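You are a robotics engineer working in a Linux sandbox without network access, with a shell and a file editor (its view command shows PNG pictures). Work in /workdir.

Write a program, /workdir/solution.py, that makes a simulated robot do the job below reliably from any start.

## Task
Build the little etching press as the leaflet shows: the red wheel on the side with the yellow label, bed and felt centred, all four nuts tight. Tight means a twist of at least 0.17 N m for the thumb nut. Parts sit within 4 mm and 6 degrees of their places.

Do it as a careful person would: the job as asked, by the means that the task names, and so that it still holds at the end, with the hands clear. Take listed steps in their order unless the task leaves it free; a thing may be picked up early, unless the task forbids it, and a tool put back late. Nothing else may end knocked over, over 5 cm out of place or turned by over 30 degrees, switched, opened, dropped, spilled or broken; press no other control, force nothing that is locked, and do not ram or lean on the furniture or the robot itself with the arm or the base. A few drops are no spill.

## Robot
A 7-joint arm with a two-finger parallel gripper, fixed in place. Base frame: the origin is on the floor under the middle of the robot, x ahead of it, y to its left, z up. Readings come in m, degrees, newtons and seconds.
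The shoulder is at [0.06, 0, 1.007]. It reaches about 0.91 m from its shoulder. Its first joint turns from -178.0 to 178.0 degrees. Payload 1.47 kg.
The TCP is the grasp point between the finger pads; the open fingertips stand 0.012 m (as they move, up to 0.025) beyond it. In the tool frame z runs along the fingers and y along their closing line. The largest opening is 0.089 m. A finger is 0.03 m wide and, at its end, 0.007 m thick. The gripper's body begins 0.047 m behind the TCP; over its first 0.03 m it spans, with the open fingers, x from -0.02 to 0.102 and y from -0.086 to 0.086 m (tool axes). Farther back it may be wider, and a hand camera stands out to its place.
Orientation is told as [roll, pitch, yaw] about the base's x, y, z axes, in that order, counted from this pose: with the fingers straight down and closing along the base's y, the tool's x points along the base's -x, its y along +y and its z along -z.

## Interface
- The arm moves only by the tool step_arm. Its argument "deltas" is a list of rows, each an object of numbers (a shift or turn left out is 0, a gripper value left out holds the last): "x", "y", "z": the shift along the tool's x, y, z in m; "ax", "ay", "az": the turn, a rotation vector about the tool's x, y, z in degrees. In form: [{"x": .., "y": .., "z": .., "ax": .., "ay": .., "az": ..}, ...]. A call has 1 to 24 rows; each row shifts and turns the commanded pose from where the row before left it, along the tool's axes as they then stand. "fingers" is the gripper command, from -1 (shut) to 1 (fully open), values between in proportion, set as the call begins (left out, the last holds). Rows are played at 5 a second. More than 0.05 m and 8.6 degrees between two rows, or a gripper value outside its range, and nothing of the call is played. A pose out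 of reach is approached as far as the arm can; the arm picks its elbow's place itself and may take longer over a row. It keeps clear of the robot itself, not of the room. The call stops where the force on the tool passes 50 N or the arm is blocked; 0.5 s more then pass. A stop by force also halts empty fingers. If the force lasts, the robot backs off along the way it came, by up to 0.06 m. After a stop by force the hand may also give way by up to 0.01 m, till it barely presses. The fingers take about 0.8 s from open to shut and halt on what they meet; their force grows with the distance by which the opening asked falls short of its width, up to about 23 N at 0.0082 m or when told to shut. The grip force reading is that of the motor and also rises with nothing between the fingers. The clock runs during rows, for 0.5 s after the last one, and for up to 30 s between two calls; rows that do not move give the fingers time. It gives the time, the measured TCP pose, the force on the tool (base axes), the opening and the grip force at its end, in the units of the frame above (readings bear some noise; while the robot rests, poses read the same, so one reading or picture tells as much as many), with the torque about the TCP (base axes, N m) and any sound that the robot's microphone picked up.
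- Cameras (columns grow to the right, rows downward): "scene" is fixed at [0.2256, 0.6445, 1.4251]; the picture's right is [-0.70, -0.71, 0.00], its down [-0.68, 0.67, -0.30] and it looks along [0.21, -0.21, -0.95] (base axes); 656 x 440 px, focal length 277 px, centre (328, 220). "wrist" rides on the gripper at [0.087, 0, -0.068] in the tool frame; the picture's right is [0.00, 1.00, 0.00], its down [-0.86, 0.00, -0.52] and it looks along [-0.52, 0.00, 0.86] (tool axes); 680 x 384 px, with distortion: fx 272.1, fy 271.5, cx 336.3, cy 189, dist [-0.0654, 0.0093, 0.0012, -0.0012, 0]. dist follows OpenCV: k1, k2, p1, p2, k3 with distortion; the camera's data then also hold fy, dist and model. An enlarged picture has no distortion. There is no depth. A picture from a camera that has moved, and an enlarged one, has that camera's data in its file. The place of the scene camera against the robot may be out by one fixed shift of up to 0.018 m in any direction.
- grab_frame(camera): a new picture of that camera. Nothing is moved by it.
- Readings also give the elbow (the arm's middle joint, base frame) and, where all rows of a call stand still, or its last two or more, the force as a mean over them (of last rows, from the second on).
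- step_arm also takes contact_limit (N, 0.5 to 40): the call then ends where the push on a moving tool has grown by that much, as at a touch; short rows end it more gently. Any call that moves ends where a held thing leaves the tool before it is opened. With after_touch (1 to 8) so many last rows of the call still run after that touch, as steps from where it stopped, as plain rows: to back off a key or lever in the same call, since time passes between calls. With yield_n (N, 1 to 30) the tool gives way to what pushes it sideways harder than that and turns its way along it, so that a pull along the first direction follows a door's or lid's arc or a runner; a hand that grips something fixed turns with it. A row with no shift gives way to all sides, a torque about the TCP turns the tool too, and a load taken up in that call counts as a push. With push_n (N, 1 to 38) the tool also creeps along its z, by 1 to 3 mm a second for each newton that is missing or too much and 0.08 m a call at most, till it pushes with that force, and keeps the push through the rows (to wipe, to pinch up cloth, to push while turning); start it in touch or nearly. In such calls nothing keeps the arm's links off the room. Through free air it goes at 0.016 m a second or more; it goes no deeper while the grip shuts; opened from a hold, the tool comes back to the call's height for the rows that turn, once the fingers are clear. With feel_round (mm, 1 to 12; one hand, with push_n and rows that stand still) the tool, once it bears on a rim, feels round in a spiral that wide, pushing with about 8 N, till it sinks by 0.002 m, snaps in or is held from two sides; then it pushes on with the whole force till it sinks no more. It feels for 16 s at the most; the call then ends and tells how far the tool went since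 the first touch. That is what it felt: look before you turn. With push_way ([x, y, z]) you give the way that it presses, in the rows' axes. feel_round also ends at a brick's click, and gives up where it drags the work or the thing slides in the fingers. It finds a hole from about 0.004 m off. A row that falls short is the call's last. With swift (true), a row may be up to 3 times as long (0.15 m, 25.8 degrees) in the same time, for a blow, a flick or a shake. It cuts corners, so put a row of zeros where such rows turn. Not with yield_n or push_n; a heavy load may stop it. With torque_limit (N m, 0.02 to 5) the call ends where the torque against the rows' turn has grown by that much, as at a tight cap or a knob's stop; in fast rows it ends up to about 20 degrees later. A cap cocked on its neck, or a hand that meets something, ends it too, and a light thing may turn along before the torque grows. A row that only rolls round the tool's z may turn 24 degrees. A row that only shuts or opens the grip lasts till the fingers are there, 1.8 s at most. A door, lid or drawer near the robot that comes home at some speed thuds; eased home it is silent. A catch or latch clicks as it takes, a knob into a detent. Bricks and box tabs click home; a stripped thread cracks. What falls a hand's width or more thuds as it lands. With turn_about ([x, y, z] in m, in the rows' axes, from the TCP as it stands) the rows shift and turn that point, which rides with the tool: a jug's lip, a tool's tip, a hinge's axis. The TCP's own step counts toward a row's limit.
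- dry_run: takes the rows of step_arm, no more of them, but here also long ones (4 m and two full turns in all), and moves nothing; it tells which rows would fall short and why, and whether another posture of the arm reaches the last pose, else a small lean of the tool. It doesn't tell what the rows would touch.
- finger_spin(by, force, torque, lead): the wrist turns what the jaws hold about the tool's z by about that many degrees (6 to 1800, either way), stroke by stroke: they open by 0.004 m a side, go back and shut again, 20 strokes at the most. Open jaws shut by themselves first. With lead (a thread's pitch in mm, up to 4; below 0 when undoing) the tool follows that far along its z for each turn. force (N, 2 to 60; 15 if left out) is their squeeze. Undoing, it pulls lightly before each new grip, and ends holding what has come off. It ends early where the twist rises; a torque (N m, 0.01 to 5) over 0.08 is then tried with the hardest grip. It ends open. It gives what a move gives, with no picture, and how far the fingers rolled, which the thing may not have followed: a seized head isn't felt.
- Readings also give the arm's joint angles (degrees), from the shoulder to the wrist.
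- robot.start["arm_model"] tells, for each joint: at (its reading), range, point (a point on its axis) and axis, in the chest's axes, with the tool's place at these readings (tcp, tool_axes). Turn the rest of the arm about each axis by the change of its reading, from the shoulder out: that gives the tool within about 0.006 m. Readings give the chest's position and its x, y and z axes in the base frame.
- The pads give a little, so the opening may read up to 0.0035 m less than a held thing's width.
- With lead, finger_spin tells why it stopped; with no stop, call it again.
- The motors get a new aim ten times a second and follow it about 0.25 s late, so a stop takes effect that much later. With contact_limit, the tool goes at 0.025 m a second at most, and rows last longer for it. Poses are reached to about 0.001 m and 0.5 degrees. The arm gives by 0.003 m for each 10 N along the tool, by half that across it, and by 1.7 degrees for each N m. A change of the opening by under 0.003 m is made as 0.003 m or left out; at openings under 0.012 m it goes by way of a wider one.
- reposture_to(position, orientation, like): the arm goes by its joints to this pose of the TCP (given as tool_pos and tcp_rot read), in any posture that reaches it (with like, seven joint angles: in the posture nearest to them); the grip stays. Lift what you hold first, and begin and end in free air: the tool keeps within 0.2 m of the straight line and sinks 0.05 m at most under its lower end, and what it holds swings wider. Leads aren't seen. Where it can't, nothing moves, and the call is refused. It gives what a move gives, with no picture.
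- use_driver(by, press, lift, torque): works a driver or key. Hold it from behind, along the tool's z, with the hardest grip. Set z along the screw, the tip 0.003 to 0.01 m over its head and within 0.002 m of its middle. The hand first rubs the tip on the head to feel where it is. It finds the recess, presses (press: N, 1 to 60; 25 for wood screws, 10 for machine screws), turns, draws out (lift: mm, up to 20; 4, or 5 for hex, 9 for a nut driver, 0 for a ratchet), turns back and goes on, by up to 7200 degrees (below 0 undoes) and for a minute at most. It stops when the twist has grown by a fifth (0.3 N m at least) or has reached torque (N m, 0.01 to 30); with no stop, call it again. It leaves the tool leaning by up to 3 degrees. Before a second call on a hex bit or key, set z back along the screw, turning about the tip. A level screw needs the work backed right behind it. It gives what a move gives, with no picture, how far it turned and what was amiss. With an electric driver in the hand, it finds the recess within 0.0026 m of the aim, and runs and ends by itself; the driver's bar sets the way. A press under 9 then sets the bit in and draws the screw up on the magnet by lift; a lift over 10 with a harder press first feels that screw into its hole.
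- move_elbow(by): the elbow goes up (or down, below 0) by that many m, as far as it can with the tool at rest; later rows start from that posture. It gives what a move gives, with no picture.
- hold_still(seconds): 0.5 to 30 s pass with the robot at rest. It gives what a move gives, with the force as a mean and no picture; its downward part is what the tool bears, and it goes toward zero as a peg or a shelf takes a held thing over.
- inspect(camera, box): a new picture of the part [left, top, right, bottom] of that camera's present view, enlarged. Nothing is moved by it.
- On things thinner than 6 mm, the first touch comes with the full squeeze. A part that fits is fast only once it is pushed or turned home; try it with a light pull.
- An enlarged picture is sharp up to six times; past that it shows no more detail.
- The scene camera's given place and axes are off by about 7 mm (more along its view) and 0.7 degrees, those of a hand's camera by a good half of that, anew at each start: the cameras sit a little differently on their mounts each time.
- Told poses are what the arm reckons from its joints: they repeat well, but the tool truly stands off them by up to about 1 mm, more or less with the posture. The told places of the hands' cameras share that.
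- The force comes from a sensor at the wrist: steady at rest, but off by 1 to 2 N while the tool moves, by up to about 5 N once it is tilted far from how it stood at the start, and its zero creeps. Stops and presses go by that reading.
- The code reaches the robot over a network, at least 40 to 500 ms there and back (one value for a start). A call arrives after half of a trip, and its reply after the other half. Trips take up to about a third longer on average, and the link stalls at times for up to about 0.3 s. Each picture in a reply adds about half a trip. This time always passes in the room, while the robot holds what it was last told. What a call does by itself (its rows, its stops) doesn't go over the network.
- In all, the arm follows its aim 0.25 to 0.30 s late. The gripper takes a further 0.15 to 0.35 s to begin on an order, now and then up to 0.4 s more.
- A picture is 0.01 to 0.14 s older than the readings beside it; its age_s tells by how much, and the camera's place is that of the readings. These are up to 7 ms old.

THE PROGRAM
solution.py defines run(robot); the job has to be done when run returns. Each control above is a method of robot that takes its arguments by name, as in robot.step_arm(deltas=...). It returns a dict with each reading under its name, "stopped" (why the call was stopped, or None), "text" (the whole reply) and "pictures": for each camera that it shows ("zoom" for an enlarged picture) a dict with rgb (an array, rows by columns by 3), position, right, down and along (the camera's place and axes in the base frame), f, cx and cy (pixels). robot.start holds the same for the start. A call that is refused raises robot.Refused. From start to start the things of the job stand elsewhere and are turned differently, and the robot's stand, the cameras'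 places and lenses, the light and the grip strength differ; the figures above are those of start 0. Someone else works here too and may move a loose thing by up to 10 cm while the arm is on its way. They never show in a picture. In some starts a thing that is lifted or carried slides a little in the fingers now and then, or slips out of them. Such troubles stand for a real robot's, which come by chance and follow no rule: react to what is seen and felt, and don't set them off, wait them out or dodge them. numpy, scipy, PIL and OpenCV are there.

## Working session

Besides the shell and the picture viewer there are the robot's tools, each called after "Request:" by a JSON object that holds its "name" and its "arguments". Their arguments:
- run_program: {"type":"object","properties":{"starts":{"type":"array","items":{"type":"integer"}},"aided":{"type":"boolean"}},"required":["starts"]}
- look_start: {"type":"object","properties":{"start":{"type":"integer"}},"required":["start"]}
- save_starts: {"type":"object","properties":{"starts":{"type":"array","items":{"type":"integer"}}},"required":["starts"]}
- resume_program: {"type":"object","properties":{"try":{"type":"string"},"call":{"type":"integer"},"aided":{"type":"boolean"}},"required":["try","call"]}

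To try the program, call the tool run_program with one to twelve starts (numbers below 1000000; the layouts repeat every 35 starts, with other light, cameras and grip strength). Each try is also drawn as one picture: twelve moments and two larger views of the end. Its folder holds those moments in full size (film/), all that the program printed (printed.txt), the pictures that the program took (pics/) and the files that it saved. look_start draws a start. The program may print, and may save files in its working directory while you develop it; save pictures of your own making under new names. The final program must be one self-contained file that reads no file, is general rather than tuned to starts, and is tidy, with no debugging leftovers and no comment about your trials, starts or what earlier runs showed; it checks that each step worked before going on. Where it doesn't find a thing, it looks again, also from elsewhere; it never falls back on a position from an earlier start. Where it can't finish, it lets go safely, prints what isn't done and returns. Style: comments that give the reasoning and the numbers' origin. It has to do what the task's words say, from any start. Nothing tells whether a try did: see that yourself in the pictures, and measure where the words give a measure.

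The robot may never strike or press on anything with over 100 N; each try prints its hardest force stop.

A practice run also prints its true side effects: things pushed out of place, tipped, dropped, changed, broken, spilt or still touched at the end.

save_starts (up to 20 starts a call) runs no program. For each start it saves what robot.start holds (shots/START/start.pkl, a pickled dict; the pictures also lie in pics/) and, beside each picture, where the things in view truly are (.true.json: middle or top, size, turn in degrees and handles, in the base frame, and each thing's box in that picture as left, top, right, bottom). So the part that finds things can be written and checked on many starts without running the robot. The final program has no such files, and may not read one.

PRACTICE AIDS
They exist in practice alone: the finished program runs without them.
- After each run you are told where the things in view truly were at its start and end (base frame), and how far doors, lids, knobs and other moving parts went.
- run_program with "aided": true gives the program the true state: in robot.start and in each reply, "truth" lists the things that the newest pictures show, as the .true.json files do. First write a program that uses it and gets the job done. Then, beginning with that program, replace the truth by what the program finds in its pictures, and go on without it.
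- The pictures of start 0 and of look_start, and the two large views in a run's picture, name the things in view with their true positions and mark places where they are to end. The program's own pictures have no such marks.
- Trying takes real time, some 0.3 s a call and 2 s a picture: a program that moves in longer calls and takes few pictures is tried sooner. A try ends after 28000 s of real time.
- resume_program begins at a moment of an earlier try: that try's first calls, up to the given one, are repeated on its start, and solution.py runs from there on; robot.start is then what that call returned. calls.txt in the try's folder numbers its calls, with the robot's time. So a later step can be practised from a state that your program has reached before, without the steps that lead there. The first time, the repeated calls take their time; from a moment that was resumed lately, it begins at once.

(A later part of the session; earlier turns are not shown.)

```bash
cd /workdir; pkill -f "free -m"; sort -n /tmp/mem.log | tail -1; grep -h END runs/014_start*/log.txt; echo; cut -c1-210 runs/014_start1/log.txt | tail -42
```

```text
2728
   760 END cpu 143 MB 427
  2114 END cpu 182 MB 422
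  2252 END cpu 196 MB 413
  2121 END cpu 171 MB 414
  1227 END cpu 208 MB 424
  2306 END cpu 211 MB 416
   592 END cpu 179 MB 428

   552   examine top roller 0.55 moved [ 0.1 -0.7  0. ] F[ 0.3 -0.4 68.5] up[-0. -0. -1.] yaw -179.9 err [ 1.1 -0.2  0.1] true tilt 52 yaw -46.0 frame [ 0.21 -0.08  0.01] -0.01 pic 22
   562   slab bed F[ 0.8 -0.1 46.2] up[-0.  0.  1.] yaw 0.3 err [ 0.7 -0.5 -0.2] true tilt 0 yaw -46.0
   562   slab felt F[-0.6  0.8 52. ] up[-0.   -0.01  1.  ] yaw 0.1 err [ 1.4 -0.9 -0. ] true tilt 0 yaw -47.0
   562 == seat 6 pressure block 1 cpu 128
   575   examine pressure block 0.79 moved [ 0.1  0.6 -0.2] F[175.7 -39.4   7.7] up[-0.  0.  1.] yaw -40.2 err [ 1.  -0.2  0.2] true tilt 0 yaw -87.0 frame [0. 0. 0.] 0.00 pic 24
   575   plan pressure block 2 c2.1 w17 tip[0.  0.  6.8] lean 0 0 lift 1
   591   grip 17.1 off [ 0.02 -0.63  0.07] F [-0.7  0.   0.8] j [ 41.8  26.2  -0.6 115.2   0.3  38.5 -52.4]
   598   in hand [-0.01  0.05  0.23] [0.17 0.35 0.03] 0.52 err [ 0.7 -0.6 -0. ] true tilt 0 yaw -46.0 goal [-0.03 -0.05 -0.  ] pic 25
   604      play 1.5  F [-0.7 -0.1  0.6] M [ 0.02 -0.1   0.  ] F[-0.2 36.7 78. ] up[0.01 0.01 1.  ] yaw -0.1
   604   lowered, left 0.5
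   608 == seat 6 pressure block 2 cpu 131
   619   examine pressure block 0.84 moved [ 0.2  0.1 -0.5] F[ 0.1 37.2 76. ] up[-0.  0.  1.] yaw -179.9 err [ 1.2 -0.3  0.6] true tilt 0 yaw -46.0 frame [-0.07 -0.09 -0.01] -0.03 pic 26
   619 == seat 7 pressure block 1 cpu 133
   637   examine pressure block 0.77 moved [ 0.2  0.5 -0.3] F[335.1 111.3  -0.2] up[-0.  0.  1.] yaw -112.5 err [0.9 0.2 0.3] true tilt 0 yaw 21.0 frame [0. 0. 0.] 0.00 pic 27
   637   plan pressure block 2 c2.4 w17 tip[2.5 0.  7.9] lean 7 7 lift 0
   656   grip 17.1 off [-0.52 -0.32 -0.65] F [-0.8  0.3  0.9] j [ 36.7  52.8 -11.5  73.4  10.8  47.2   2.3]
   666   in hand [-0.01  0.01 -0.19] [-0.06  1.05  0.03] 0.76 err [0.9 0.1 0.6] true tilt 0 yaw -46.0 goal [ 0.45 -0.44 -0.  ] pic 28
   670      play 1.5 stopped in row 7: the force on the tool changed by as much a F [-1.3 -0.3  0.8] M [-0.01 -0.12 -0.01] F[ -0.3 -36.6  92.2] up[0.   0.01 1.  ] yaw 179.9
   672      play None  F [-1.7 -0.9  2.5] M [ 0.   -0.12 -0.01] F[ -0.3 -36.7  91.9] up[-0.    0.01  1.  ] yaw 179.9
   673      play None  F [-1.1 -0.3  0.6] M [ 0.   -0.12  0.  ] F[ -0.4 -36.9  90.7] up[0. 0. 1.] yaw 179.9
   674      play None  F [-0.9  0.1  0.5] M [-0.02 -0.11  0.  ] F[ -0.6 -36.7  89.6] up[0. 0. 1.] yaw 179.9
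   676      play None  F [-0.8  0.1  0.4] M [-0.02 -0.11  0.  ] F[ -0.4 -36.8  88.6] up[0. 0. 1.] yaw 179.9
   679      play 1.5  F [-1.  -0.1  2.1] M [ 0.   -0.17  0.  ] F[ -0.6 -36.8  76.1] up[0. 0. 1.] yaw 179.9
   679   lowered, left -0.4
   682 == seat 7 pressure block 2 cpu 135
   693   examine pressure block 0.90 moved [ 0.1  1.1 -0.8] F[ -0.3 -36.6  75.7] up[-0.  0.  1.] yaw -180.0 err [ 0.5 -0.3  0.3] true tilt 0 yaw -46.0 frame [-0.33  0.43 -0.03] -0.14 pic 29
   693 == seat 8 yoke bar 1 cpu 137
   693 MISHAP in close_views : the yoke bar lies out of reach
   698 MISHAP in play : step_arm was refused (row 1 steps farther than a row can; nothing moved)
   710     missing [] pic 32
   710 == seat 8 yoke bar 3 cpu 139
   710 MISHAP in close_views : the yoke bar lies out of reach
   713 MISHAP in play : step_arm was refused (row 1 steps farther than a row can; nothing moved)
   721 MISHAP in go : the arm fell short of a pose
   734     missing [] pic 36
   734 == seat 8 yoke bar 6 cpu 141
   734 MISHAP in close_views : the yoke bar lies out of reach
   737 MISHAP in play : step_arm was refused (row 1 steps farther than a row can; nothing moved)
   745 MISHAP in go : the arm fell short of a pose
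   758     missing [] pic 40
   760 ABORT
   760 END cpu 143 MB 427
```

```bash
cd /workdir && cut -c1-330 runs/014_start17/log.txt | tail -62 | head -40; grep -h SOUND runs/014_start*/log.txt | cut -c1-150 | head
```

```text
chest axes: [[1.0, 0.0, 0.0], [0.0, 1.0, 0.0], [0.0, 0.0, 1.0]]
fingers rolled: 10.0
strokes: 2
stopped: the twist at the wrist rose to the torque asked for
  1988   examine thumb nut 0.80 moved [-0.4  0.   0. ] F[-27.1 -37.2 100.7] up[-0.  0.  1.] yaw -52.7 err [-0.1  0.1 -0.5] true tilt 0 yaw -61.0 frame [-0.28 -0.01 -0.01] -0.08 pic 52
  1988   plan thumb nut 24 c1.6 w25 tip[0.  0.  3.5] lean 0 0 lift 0
  2005   grip 24.3 off [-0.1   0.25 -0.08] F [-1.   1.  -0.6] j [ 24.7  34.1  31.4  91.5 -19.3  59.9 -99.6]
  2017    spin 90 the twist at the wrist rose to the torque asked for F[-27.5 -37.1 129.6] up[-0.  0. -1.] yaw -172.6 [ 24.6  34.1  31.5  91.5 -19.4  60.  -99.9] ['fingers rolled: 0.0']
  2017 t: 2016.6
tool_pos: [0.4476, 0.4574, 0.8698]
tcp_rot: [0.1, 0.3, -18.5]
force: [-1.1, -0.6, -0.9]
mean force: [-1.14, -0.4, -0.82]
moment: [0.12, -0.14, 0.01]
grip_width: 0.0375
finger_force: 0.0
joint angles: [24.6, 34.1, 31.5, 91.5, -19.4, 60.0, -99.9]
elbow: [0.232, 0.1091, 1.2241]
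chest position: [0.0001, -0.0001, 1.0071]
chest axes: [[1.0, 0.0, 0.0], [0.0, 1.0, 0.0], [0.0, 0.0, 1.0]]
fingers rolled: 0.0
strokes: 2
stopped: the twist at the wrist rose to the torque asked for
  2034   examine thumb nut 0.82 moved [ 0.3 -0.   0.2] F[ 27.1 -37.1 100.8] up[-0.  0.  1.] yaw -54.1 err [-0.2 -0.4 -0.6] true tilt 0 yaw 107.0 frame [-0.11  0.09 -0.01] 0.13 pic 53
  2034   plan thumb nut 24 c1.6 w25 tip[0.  0.  3.5] lean 0 0 lift 0
  2051   grip 24.0 off [ 0.2   0.19 -0.33] F [-0.5  0.8 -0.5] j [ 21.8  37.2  30.5  86.3 -20.4  62.2 -94. ]
  2063    spin 90 the twist at the wrist rose to the torque asked for F[ 27.  -37.1 130. ] up[-0.  0. -1.] yaw 175.9 [ 21.6  37.   30.5  86.7 -20.1  61.6 -93.4] ['fingers rolled: 0.0']
  2063 t: 2062.9
tool_pos: [0.4967, 0.4337, 0.8701]
tcp_rot: [0.2, 0.1, -29.9]
force: [-1.2, -0.2, -0.4]
mean force: [-1.11, -0.21, -0.45]
moment: [0.07, -0.17, 0.0]
grip_width: 0.0375
finger_force: 0.0
joint angles: [21.6, 37.0, 30.5, 86.7, -20.1, 61.6, -93.4]
elbow: [0.2481, 0.103, 1.2139]
chest position: [0.0001, -0.0001, 1.0071]
chest axes: [[1.0, 0.0, 0.0], [0.0, 1.0, 0.0], [0.0, 0.0, 1.0]]
fingers rolled: 0.0
```

```bash
cd /workdir && ls && wc -l dev/*.py && ls runs | tail -20
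```

```text
__pycache__
build.sh
dev
log.txt
m.png
m0.png
m1.png
m2.png
mont.py
pics
runs
shots
solution.py
start0
tab.py
   275 dev/a_geom.py
   284 dev/b_view.py
    48 dev/base0.py
   129 dev/c_shapes.py
   231 dev/d_search.py
    46 dev/d_tcalib.py
   199 dev/e_arm.py
     4 dev/ed.py
   196 dev/f_world.py
   265 dev/g_scout.py
   224 dev/h_plan.py
   338 dev/i_fit.py
    10 dev/m_f11.py
    18 dev/m_frame.py
    20 dev/m_joint.py
    45 dev/m_joint2.py
    62 dev/m_joint3.py
    63 dev/m_joint4.py
    41 dev/m_parts.py
    52 dev/meas.py
    37 dev/sv.py
    17 dev/t1.py
    29 dev/t10.py
     8 dev/t11.py
    27 dev/t12.py
     9 dev/t13.py
    11 dev/t14.py
     9 dev/t15.py
     8 dev/t16.py
     8 dev/t17.py
    13 dev/t2.py
    10 dev/t3.py
    23 dev/t4.py
    11 dev/t5.py
    23 dev/t6.py
    14 dev/t7.py
    16 dev/t8.py
    11 dev/t9.py
   132 dev/x_debug.py
    13 dev/x_noise.py
    86 dev/x_phys.py
    23 dev/x_rows.py
  3088 total
008_start5
008_start6
008_start7
008_start8
008_start9
009_start0
010_start0
012_start0
012_start10
012_start11
012_start12
012_start15
013_start0
014_start1
014_start13
014_start14
014_start17
014_start3
014_start6
014_start9
```

```bash
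cd /workdir && cat dev/a_geom.py dev/b_view.py
```

```text
import collections
import contextlib
import copy
import functools
import itertools

import cv2
import numpy as np
from scipy.ndimage import map_coordinates, maximum_filter1d
from scipy.spatial import ConvexHull, KDTree
from scipy.spatial.transform import Rotation

# ---------------------------------------------------------------------------
# Poses are 4 x 4 matrices. Lengths are in mm and angles in degrees; only the
# Arm and View classes see the robot's metres.
# ---------------------------------------------------------------------------
X, Y, Z = np.eye(3)


def unit(v):
    v = np.asarray(v, float)
    return v / np.maximum(np.linalg.norm(v, axis=-1, keepdims=True), 1e-12)


def shift(x=0.0, y=0.0, z=0.0):
    T = np.eye(4)
    T[:3, 3] = x, y, z
    return T


def turn(axis, degrees):
    T = np.eye(4)
    T[:3, :3] = cv2.Rodrigues(unit(axis) * np.radians(degrees))[0]
    return T


def pose(R, p):
    """One pose, or a row of them."""
    T = np.zeros(np.broadcast_shapes(np.shape(R)[:-2], np.shape(p)[:-1]) + (4, 4))
    T[..., :3, :3], T[..., :3, 3], T[..., 3, 3] = R, p, 1
    return T


def inv(T):
    return pose(T[:3, :3].T, -T[:3, :3].T @ T[:3, 3])


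def about(point, T):
    """The turn T, made about that point."""
    return shift(*point) @ T @ shift(*-np.asarray(point))


def apply(T, points):
    return np.asarray(points, float) @ T[:3, :3].T + T[:3, 3]


def rotvec(R):
    return np.degrees(Rotation.from_matrix(R[:3, :3]).as_rotvec())


def angle(a, b):
    return float(np.degrees(np.arccos(np.clip(unit(a) @ unit(b), -1, 1))))


def heading(v):
    return float(np.degrees(np.arctan2(v[1], v[0])))


def wrap(degrees):
    return (degrees + 180) % 360 - 180


def gap(A, B):
    """Distance and angle between two poses."""
    return np.linalg.norm(A[:3, 3] - B[:3, 3]), np.linalg.norm(rotvec(inv(A) @ B))


def nudged(T, step):
    """T shifted by step[:3] and turned about its own origin by step[3:] (rad), in outer axes."""
    return pose(cv2.Rodrigues(np.array(step[3:6]))[0] @ T[:3, :3], T[:3, 3] + step[:3])


def aligning(a, b):
    """The shortest turn that takes direction a to direction b."""
    axis = np.cross(a, b)
    if np.linalg.norm(axis) < 1e-9:
        axis = np.cross(a, [0.3, 0.5, 0.8])
    return turn(axis, angle(a, b))


def blend(A, B, share):
    """The pose that lies this share of the way from A to B."""
    step = np.r_[B[:3, 3] - A[:3, 3], np.radians(rotvec(B @ inv(A)))]
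    return nudged(A, step * share)


def sphere_points(count):
    """Evenly spread directions (a Fibonacci spiral)."""
    z = 1 - (2 * np.arange(count) + 1) / count
    phi = np.arange(count) * np.pi * (3 - np.sqrt(5))
    return np.c_[np.sqrt(1 - z * z) * np.cos(phi), np.sqrt(1 - z * z) * np.sin(phi), z]


DIRECTIONS = sphere_points(300)  # about 12 degrees apart


# ---------------------------------------------------------------------------
# Shapes: every thing is a union of convex solids, each given by its corners.
# ---------------------------------------------------------------------------
def box(xs, ys, zs):
    """All points with these coordinates: the corners of a box, or a lattice."""
    return np.stack(np.meshgrid(xs, ys, zs, indexing="ij"), -1).reshape(-1, 3).astype(float)


def lathe(profile, sides=24):
    """A convex solid of revolution about z from (radius, z) pairs."""
    phi = np.arange(sides) * 2 * np.pi / sides
    return np.array([(r * np.cos(a), r * np.sin(a), z) for r, z in profile for a in phi])


def prism(outline, axis, a, b):
    """A flat outline drawn out from a to b along the axis with that number."""
    return np.array([np.insert(np.array(p, float), axis, t) for p in outline for t in (a, b)])


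def mirrored(solids, *axes):
    for axis in axes:
        solids = solids + [s * (1 - 2 * axis) for s in solids]
    return solids


class Solids:
    """A union of convex solids, as half-spaces, for distance and sight tests."""

    def __init__(self, solids):
        hulls = [ConvexHull(corners) for corners in solids]
        planes = [np.float32(np.unique(hull.equations.round(5) + 0.0, axis=0)) for hull in hulls]
        self.pieces = [(p, hull.min_bound[:, None], hull.max_bound[:, None]) for p, hull in zip(planes, hulls)]
        self.planes = np.vstack(planes)
        self.first = np.cumsum([0] + [len(p) for p in planes[:-1]])
        self.each, self.corners = solids, np.vstack(solids)
        self.low, self.high = self.corners.min(0), self.corners.max(0)
        self.middle = (self.low + self.high) / 2
        self.radius = np.linalg.norm(self.corners - self.middle, axis=1).max()

    def heights(self, points):
        return self.planes[:, :3] @ np.asarray(points, np.float32).T + self.planes[:, 3:]

    def distance(self, points, reach=2.0):
        """Below 0 inside; outside it exceeds neither the true distance nor reach."""
        found = np.full(len(points), reach, np.float32)
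        near = np.flatnonzero(((points > self.low - reach) & (points < self.high + reach)).all(1))
        columns = np.ascontiguousarray(points[near].T, np.float32)
        for planes, low, high in self.pieces if len(near) else ():
            close = ((columns > low - reach) & (columns < high + reach)).all(0)
            index = near[close]
            found[index] = np.minimum(found[index], (planes[:, :3] @ columns[:, close] + planes[:, 3:]).max(0))
        return found

    def hides(self, points, eye):
        """Which points have a solid between themselves and the eye.

        The solids are shrunk by 0.2 mm, so that no edge hides itself.
        """
        near, far = self.heights(points) + 0.2, self.heights([eye]) + 0.2
        with np.errstate(divide="ignore", invalid="ignore"):
            cut = near / (near - far)
        enter = np.where(near > 0, np.where(far < 0, cut, 2), 0)
        leave = np.where((near <= 0) & (far > 0), cut, 1)
        return (np.maximum.reduceat(enter, self.first) < np.minimum.reduceat(leave, self.first)).any(0)


def in_sight(points, eye, things):
    """Which points none of the (solids, pose) pairs hides from the eye."""
    shown = np.ones(len(points), bool)
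    for solids, T in things:
        index, back = np.flatnonzero(shown), inv(T)
        local, origin = apply(back, points[index]), apply(back, eye)
        near = np.linalg.norm(np.cross(unit(local - origin), solids.middle - origin), axis=1) < solids.radius
        if near.any():
            shown[index[near]] = ~solids.hides(local[near], origin)
    return shown


class Shape(Solids):
    """A thing's solids, with sample points on its edges and on its faces.

    paints: (colour, solids) pairs, the most telling colour first.
    marks: (closed outline, face normal) pairs for holes, which show as edges
    but do not change the solid.
    flips: the axes about which half a turn leaves the thing as it was.
    axis: its axis, if it is round.
    rests: the directions that point down when it lies at rest, the usual one first.
    widths: its width along x, y and z where the jaws can take it that way, else 0.
    weight: in N, where that matters.
    """

    def __init__(self, name, paints, marks=(), spacing=2.0, flips=(), axis=None, rests=(-Z,), widths=(), weight=0):
        self.painted = [(corners, colour) for colour, solids in paints for corners in solids]
        super().__init__([corners for corners, _ in self.painted])
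        self.name, self.axis, self.rests, self.widths, self.weight = name, axis, unit(rests), widths, weight
        self.paints = tuple(colour for colour, _ in paints)
        self.twins = np.array([np.eye(4)] + [about(self.middle, turn(a, 180)) for a in flips])
        self.spins = np.array([np.eye(4)] if axis is None else [turn(axis, a) for a in range(0, 360, 15)])
        self._aspects = {}
        edges, skin = [], []
        random = np.random.default_rng(0)
        for colour, (_, solids) in enumerate(paints):
            for corners in solids:
                hull = ConvexHull(corners)
                normals = hull.equations[:, :3]
                for i, triangle in enumerate(hull.simplices):
                    for k, j in enumerate(hull.neighbors[i]):
                        if i < j and normals[i] @ normals[j] < 0.9999:
                            edges.append((*corners[np.delete(triangle, k)], normals[i], normals[j]))
                    a, b, c = corners[triangle]
                    area = np.linalg.norm(np.cross(b - a, c - a)) / 2
                    count = int(area / (1.5 * spacing) ** 2 + random.random())
                    skin += [(w @ corners[triangle], normals[i], colour) for w in random.dirichlet([1] * 3, count)]
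        points, normals, colours = (np.array(column) for column in zip(*skin))
        bare = self.distance(points + 0.3 * normals) > 0.1
        self.skin, self.skin_normal, self.skin_paint = points[bare], normals[bare], colours[bare]

        point, along, left, right = self._sample(edges, spacing)
        # Where two solids meet flush there is no edge to be seen: of a ring of
        # points round it, about half or all then lie inside the union.
        phi = (np.arange(24) + 0.5) * np.pi / 12
        ring = np.cos(phi)[:, None, None] * left + np.sin(phi)[:, None, None] * np.cross(along, left)
        inside = np.array([self.distance(point + 0.2 * r) < 0 for r in ring]).sum(0)
        smooth = (left * right).sum(1) > 0.92
        keep = np.where(smooth, inside < 14, (np.abs(inside - 12) > 0) & (inside < 23))
        columns = [c[keep] for c in (point, along, left, right, smooth)]
        if marks:
            drawn = self._sample([(a, b, n, n) for outline, n in marks
                                  for a, b in zip(outline, np.roll(outline, 1, 0))], spacing / 1.5)
            drawn.append(np.zeros(len(drawn[0]), bool))
            columns = [np.concatenate(pair) for pair in zip(columns, drawn)]
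        self.point, self.along, self.left, self.right, self.smooth = columns
        self.cloud = np.vstack([self.skin, self.point])

    @staticmethod
    def _sample(edges, spacing):
        rows, owed = [], 0.5
        for a, b, left, right in edges:
            owed += np.linalg.norm(b - a) / spacing
            count, owed = int(owed), owed % 1
            rows += [(a + (b - a) * (k + 0.5) / count, unit(b - a), left, right) for k in range(count)]
        return [np.array(column) for column in zip(*rows)]

    def keep_edges(self, keep):
        self.point, self.along, self.left, self.right, self.smooth = (
            column[keep] for column in (self.point, self.along, self.left, self.right, self.smooth))

    def seen_edges(self, eye):
        """The edge samples that show from the eye (given in the thing's own axes).

        A round surface has an edge only where it turns away from the eye.
        """
        sight = unit(eye - self.point)
        left, right = (self.left * sight).sum(1), (self.right * sight).sum(1)
        index = np.flatnonzero(np.where(self.smooth, left * right < 0, np.maximum(left, right) > 0.05))
        return index[~self.hides(self.point[index], eye)]

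    def seen_skin(self, eye):
        index = np.flatnonzero((self.skin_normal * unit(eye - self.skin)).sum(1) > 0.2)
        return index[~self.hides(self.skin[index], eye)]

    def aspect(self, k):
        """An even choice of the edge and face samples that show from DIRECTIONS[k]."""
        if k not in self._aspects:
            eye = self.middle + DIRECTIONS[k] * (300 + 2 * self.radius)
            self._aspects[k] = [np.resize(index if len(index) else 0, count) if len(index) < count
                                else index[np.arange(count) * len(index) // count]
                                for index, count in ((self.seen_edges(eye), 96), (self.seen_skin(eye), 48))]
        return self._aspects[k]


# ---------------------------------------------------------------------------
# Pictures, and fitting a shape's edges to them
# ---------------------------------------------------------------------------
# Taken relative to the brightness, an edge is as strong in shadow as in full
# light. 7 % is several times the grain and less than a faint true edge.
FAINT = 0.07

# Ranges of log brightness, log(red / green) and log(green / blue), each counted
# from the bench's wood, which cancels the light and the camera's colour cast.
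PAINTS = {
    "green": [(-9, 0.2), (-9, -0.26), (-0.35, 0.25)],
    "grey": [(-9, 9), (-0.32, 0.04), (-0.52, -0.16)],  # glossy steel and black may have any brightness
    "paper": [(-0.5, 9), (-0.3, -0.04), (-0.42, -0.12)],
    "cream": [(0.05, 9), (-0.26, -0.05), (-0.25, -0.07)],
    "wood": [(-1.3, 0.5), (-0.1, 0.25), (-0.12, 0.4)],
    "brass": [(-9, 9), (-0.3, 0.45), (0.2, 9)],
    "yellow": [(-1, 9), (-0.15, 0.12), (0.22, 9)],
    "blue": [(-9, 9), (-9, -0.05), (-9, -0.5)],
    "red": [(-9, 9), (0.35, 9), (-0.4, 0.25)],
}
WOOD = 4.8, 0.28, 0.42  # the same three for light wood, till it has been seen


def tones(rgb):
    logs = np.log(rgb.astype(np.float32) + 4)
    return logs @ np.float32([[1 / 3, 1, 0], [1 / 3, -1, 1], [1 / 3, 0, -1]])


def wood_tone(rgb, guess):
    """The typical tone of a picture's wood, or the guess where it shows too little of it."""
    values = tones(rgb[::4, ::4]).reshape(-1, 3)
    wood = (np.abs(values - guess) < (0.6, 0.13, 0.15)).all(1)
    return np.median(values[wood], 0) if wood.mean() > 0.1 else np.array(guess)


def drawn_once(method):
    """Keep what a View has worked out from its picture."""
    def kept(self, *args):
        if (method, args) not in self._drawn:
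            self._drawn[method, args] = method(self, *args)
        return self._drawn[method, args]
    return kept


class View:
    """A picture without distortion, and where its camera stood.

    mount is the wrist camera's true place against its told one. All views
    share one such matrix, so a new calibration applies to old pictures.
    """

    def __init__(self, picture, mount, wood):
        self.rgb = np.asarray(picture["rgb"], np.uint8)
        # The exposure changes from picture to picture, the colour cast does not.
        self.wood = np.float32([wood_tone(self.rgb, wood)[0], *wood[1:]])
        axes = np.array([picture["right"], picture["down"], picture["along"]]).T
        self.told = pose(Rotation.from_matrix(axes).as_matrix(), 1000 * np.array(picture["position"]))
        self.mount = mount
        self.tool = self.opening = None
        self.f, self.centre = picture["f"], np.array([picture["cx"], picture["cy"]]) - 0.5
        self.size = np.array(self.rgb.shape[1::-1])
        self.blockers = []
        self._drawn = {}

    def redrawn(self, rgb, f, centre):
        """Another picture from the same camera."""
        view = copy.copy(self)
        view.rgb, view.f, view.centre = rgb, f, centre
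        view.size, view._drawn = np.array(rgb.shape[1::-1]), {}
        return view

    @property
    def camera(self):
        return self.told @ self.mount

    @property
    def eye(self):
        return self.camera[:3, 3]

    def project(self, points):
        local = apply(inv(self.camera), points)
        return self.centre + self.f * local[..., :2] / np.maximum(local[..., 2:], 1e-3)

    def ray(self, pixels):
        flat = (np.asarray(pixels, float) - self.centre) / self.f
        return unit(np.concatenate([flat, np.ones_like(flat[..., :1])], -1) @ self.camera[:3, :3].T)

    def on_plane(self, pixels, height):
        ray = self.ray(pixels)
        return self.eye + ray * (height - self.eye[2]) / ray[..., 2:]

    def shows(self, points, others=()):
        """Which points lie in the picture and not behind the hand or one of the other things."""
        pixels = self.project(points)
        shown = ((pixels >= 3) & (pixels < self.size - 3)).all(-1)
        shown[shown] = in_sight(points[shown], self.eye, [*self.blockers, *others])
        return shown

    def scale(self, point):
        """Pixels per mm at that point."""
        return self.f / max(apply(inv(self.camera), point)[2], 1.0)

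    def crop(self, point, radius, scale):
        """What lies within radius mm of the point, at scale pixels per mm or less; None if unseen."""
        ratio, middle = min(1.0, scale / self.scale(point)), self.project(point)
        half = 1.3 * radius * self.scale(point) + 4
        low, high = (np.clip(middle + side * half, 0, self.size).astype(int) for side in (-1, 1))
        if (high - low).min() * ratio < 12 or apply(inv(self.camera), point)[2] < 20:
            return None
        rgb = cv2.resize(self.rgb[low[1]:high[1], low[0]:high[0]], None, fx=ratio, fy=ratio,
                         interpolation=cv2.INTER_AREA)
        return self.redrawn(rgb, self.f * ratio, (self.centre - low + 0.5) * ratio - 0.5)

    def relief(self):
        """The picture with its faint steps from wood to wood stretched, and all else blanked."""
        tone = tones(self.blurred(0.8))
        wood = cv2.erode(np.float32(self.paints(("wood",))[0] > 0), np.ones((5, 5)))[..., None]
        local = cv2.GaussianBlur(tone * wood, (0, 0), 8) / (cv2.GaussianBlur(wood, (0, 0), 8)[..., None] + 1e-6)
        rgb = np.clip(128 + (tone - local) * wood * (250, 400, 400), 0, 255).astype(np.uint8)
        return self.redrawn(rgb, self.f, self.centre)

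    def cover(self, solids, margin=0.0):
        """The pixels taken up by these (corners, pose) pairs, grown by margin mm."""
        mask = np.zeros(self.rgb.shape[:2], np.uint8)
        for corners, T in solids:
            points = apply(T, corners)
            outline = cv2.convexHull(np.clip(self.project(points), -2e4, 2e4).round().astype(np.int32))
            cv2.fillConvexPoly(mask, outline, 1)
            cv2.polylines(mask, [outline], True, 1, 1 + min(int(2 * margin * self.scale(points.mean(0))), 50))
        return mask > 0

    @drawn_once
    def clear(self):
        """The pixels that the hand leaves free."""
        return ~self.cover([(corners, T) for solids, T in self.blockers for corners in solids.each])

    @drawn_once
    def blurred(self, sigma):
        return cv2.GaussianBlur(self.rgb.astype(np.float32), (0, 0), sigma)

    @drawn_once
    def paints(self, names):
        """For each of these paints, how well each pixel fits it, from -1 to 1."""
        planes, softness = cv2.split(tones(self.blurred(0.8)) - self.wood), (0.15, 0.04, 0.04)
        fits = [np.min([np.minimum(plane - low, high - plane) / soft
                        for plane, (low, high), soft in zip(planes, PAINTS[name], softness)], 0) for name in names]
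        return np.float16(np.clip(fits, -1, 1))

    @drawn_once
    def striking(self):
        """The pixels that differ in tone from their wide surroundings, as glaring wood does not."""
        step = round(self.f / 65)
        ground = cv2.resize(cv2.medianBlur(np.ascontiguousarray(self.rgb[::step, ::step]), 35), self.size)
        return np.abs(tones(self.blurred(0.8)) - tones(ground)) @ np.float32([1, 1, 1]) > 0.15

    @drawn_once
    def edges(self):
        """For each of 8 directions, how clearly an edge runs that way at each pixel, from 0 to 127."""
        image = self.blurred(0.8)
        gx, gy = (cv2.Sobel(image, -1, *order, scale=0.25) / (image + 25) for order in ((1, 0), (0, 1)))
        xx, yy, xy = (np.einsum("ijk,ijk->ij", a, b) for a, b in ((gx, gx), (gy, gy), (gx, gy)))
        energy = xx + yy + 1e-9
        crest = 127 * energy / cv2.dilate(energy, np.ones((3, 3))) * energy / (energy + FAINT ** 2)
        return [np.uint8(crest * ((np.sin(a) ** 2 * xx - np.sin(2 * a) * xy + np.cos(a) ** 2 * yy) / energy) ** 5 + 0.5)
                for a in np.float32(np.arange(8) * np.pi / 8)]

    @drawn_once
    def edge_maps(self, spread):
        """The same for edges within spread pixels. A wide spread needs only every step-th pixel."""
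        step = spread // 4 + 1
        disc = cv2.getStructuringElement(cv2.MORPH_ELLIPSE, (2 * round(spread / step - 0.5 + 0.5 / step) + 1,) * 2)
        pooled = [cv2.dilate(edges, np.ones((step, step)), anchor=(0, 0))[::step, ::step] for edges in self.edges()]
        maps = np.array([cv2.GaussianBlur(cv2.dilate(edges, disc), (0, 0), (0.3 + 0.5 * spread) / step) for edges in pooled])
        # Clutter has edges in all directions and so tells little.
        return np.int8(maps) - np.int8(maps.sum(0, np.int16) // 16), step


def lookup(image, pixels):
    pixels = np.asarray(pixels, np.float32)
    flat = pixels.reshape(len(pixels), -1, 2)
    found = cv2.remap(image, flat, None, cv2.INTER_LINEAR, borderMode=cv2.BORDER_REPLICATE)
    return found.reshape(pixels.shape[:-1] + image.shape[2:])


def shown_edges(shape, T, view, others=()):
    index = shape.seen_edges(apply(inv(T), view.eye))
    return index[view.shows(apply(T, shape.point[index]), others)]


def match_edges(shape, T, view, index, reach):
    """Search across each edge sample, up to reach mm, for a step in colour.

    Returns the points, the picture normals, the offsets found (pixels) and how
    distinct each step is (0 to 1).
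    """
    points = apply(T, shape.point[index])
    pixels = view.project(points)
    along = view.project(points + 0.1 * shape.along[index] @ T[:3, :3].T) - pixels
    length = np.linalg.norm(along, axis=1)
    along = unit(along)
    normal = along[:, ::-1] * (1, -1)
    scale = view.scale(apply(T, shape.middle))
    span = max(reach * scale, 2.5)
    stride = 1 if span < 14 else 2 if span < 36 else 4
    offsets = stride * np.arange(-np.ceil(span / stride) - 1, np.ceil(span / stride) + 2)
    grid = pixels[:, None] + offsets[:, None] * normal[:, None]
    image = view.blurred(0.8 * stride)
    profile = sum(lookup(image, grid + k * stride * along[:, None]) for k in (-2, 0, 2)) / 3
    change = profile[:, 2:] - profile[:, :-2]
    step = np.linalg.norm(change, axis=2)
    contrast = np.linalg.norm(change / (profile[:, 1:-1] + 25), axis=2)
    distinct = contrast ** 2 / (contrast ** 2 + FAINT ** 2)
    peak = np.zeros(step.shape, bool)
    peak[:, 1:-1] = (step[:, 1:-1] >= step[:, 2:]) & (step[:, 1:-1] > step[:, :-2])
    merit = peak * distinct * contrast ** 0.25 * np.exp(-(offsets[1:-1] / span) ** 2)
    best = np.clip(merit.argmax(1), 1, step.shape[1] - 2)
    row = np.arange(len(best))
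    a, b, c = step[row, best - 1], step[row, best], step[row, best + 1]
    found = offsets[best + 1] + stride * np.clip((c - a) / np.maximum(2 * (2 * b - a - c), 1e-6), -0.5, 0.5)
    # An edge seen almost end-on has no reliable direction in the picture.
    weight = distinct[row, best] * peak[row, best] * (length > 0.025 * scale)
    return points, normal, found, weight


def edge_equations(shape, T, view, index, reach):
    """Linear equations, in mm across the line of sight, that move the edges onto their matches.

    Returns each point, the direction in which it should move, by how much, and
    a weight that falls to zero for matches much farther off than the rest.
    """
    points, normal, found, weight = match_edges(shape, T, view, index, reach)
    camera = view.camera
    local = apply(inv(camera), points)
    across = np.c_[normal, -(normal * local[:, :2]).sum(1) / local[:, 2]] @ camera[:3, :3].T
    miss = found * local[:, 2] / view.f
    limit = max(1.2 * reach, 2.5 * np.median(local[:, 2]) / view.f)
    return points, across, miss, weight * np.clip(1 - (miss / limit) ** 2, 0, 1) ** 2


def motion_columns(points, across, centre):
    """How a shift, and a turn (rad) about centre, move each point in its direction."""
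    return np.c_[across, np.cross(points - centre, across)]


def stiffness(play, axes=np.eye(3)):
    """The weight matrix for a pose that is known to so many mm and degrees about these axes."""
    both = np.kron(np.eye(2), axes[:3, :3])
    return both @ np.diag(np.r_[play[:3], np.radians(play[3:])] ** -2.0) @ both.T


FREE, UPRIGHT = stiffness([20, 20, 20, 60, 60, 60]), stiffness([20, 20, 20, 0.01, 0.01, 60])


def fit(shape, T, views, reaches, others=(), prior=FREE):
    """Move the shape, one step for each reach, till its edges lie on those in the views."""
    first = T
    for reach in reaches:
        H = prior.copy()
        g = prior @ np.r_[first[:3, 3] - T[:3, 3], np.radians(rotvec(first @ inv(T)))]
        for view in views:
            index = shown_edges(shape, T, view, others)
            if len(index) > 5:
                points, across, miss, weight = edge_equations(shape, T, view, index, reach)
                J = motion_columns(points, across, T[:3, 3])
                H += J.T @ (J * weight[:, None])
                g += J.T @ (weight * miss)
        # The damping keeps a step small along what the views hardly tell.
        T = nudged(T, np.linalg.solve(H + stiffness([3, 3, 3, 10, 10, 10]), g))
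    return T


def agreement(shape, T, views, others=(), slack=0.5):
    """The share of the shape's visible edges that the views show within slack mm."""
    hits = count = 0
    for view in views:
        index = shown_edges(shape, T, view, others)
        if len(index) > 5:
            _, _, found, weight = match_edges(shape, T, view, index, 2 * slack)
            pixels = max(slack * view.scale(T[:3, 3]), 0.8)
            hits += (weight * np.exp(-0.5 * (found / pixels) ** 2)).sum()
            count += len(index)
    return hits / (count + 10)
```

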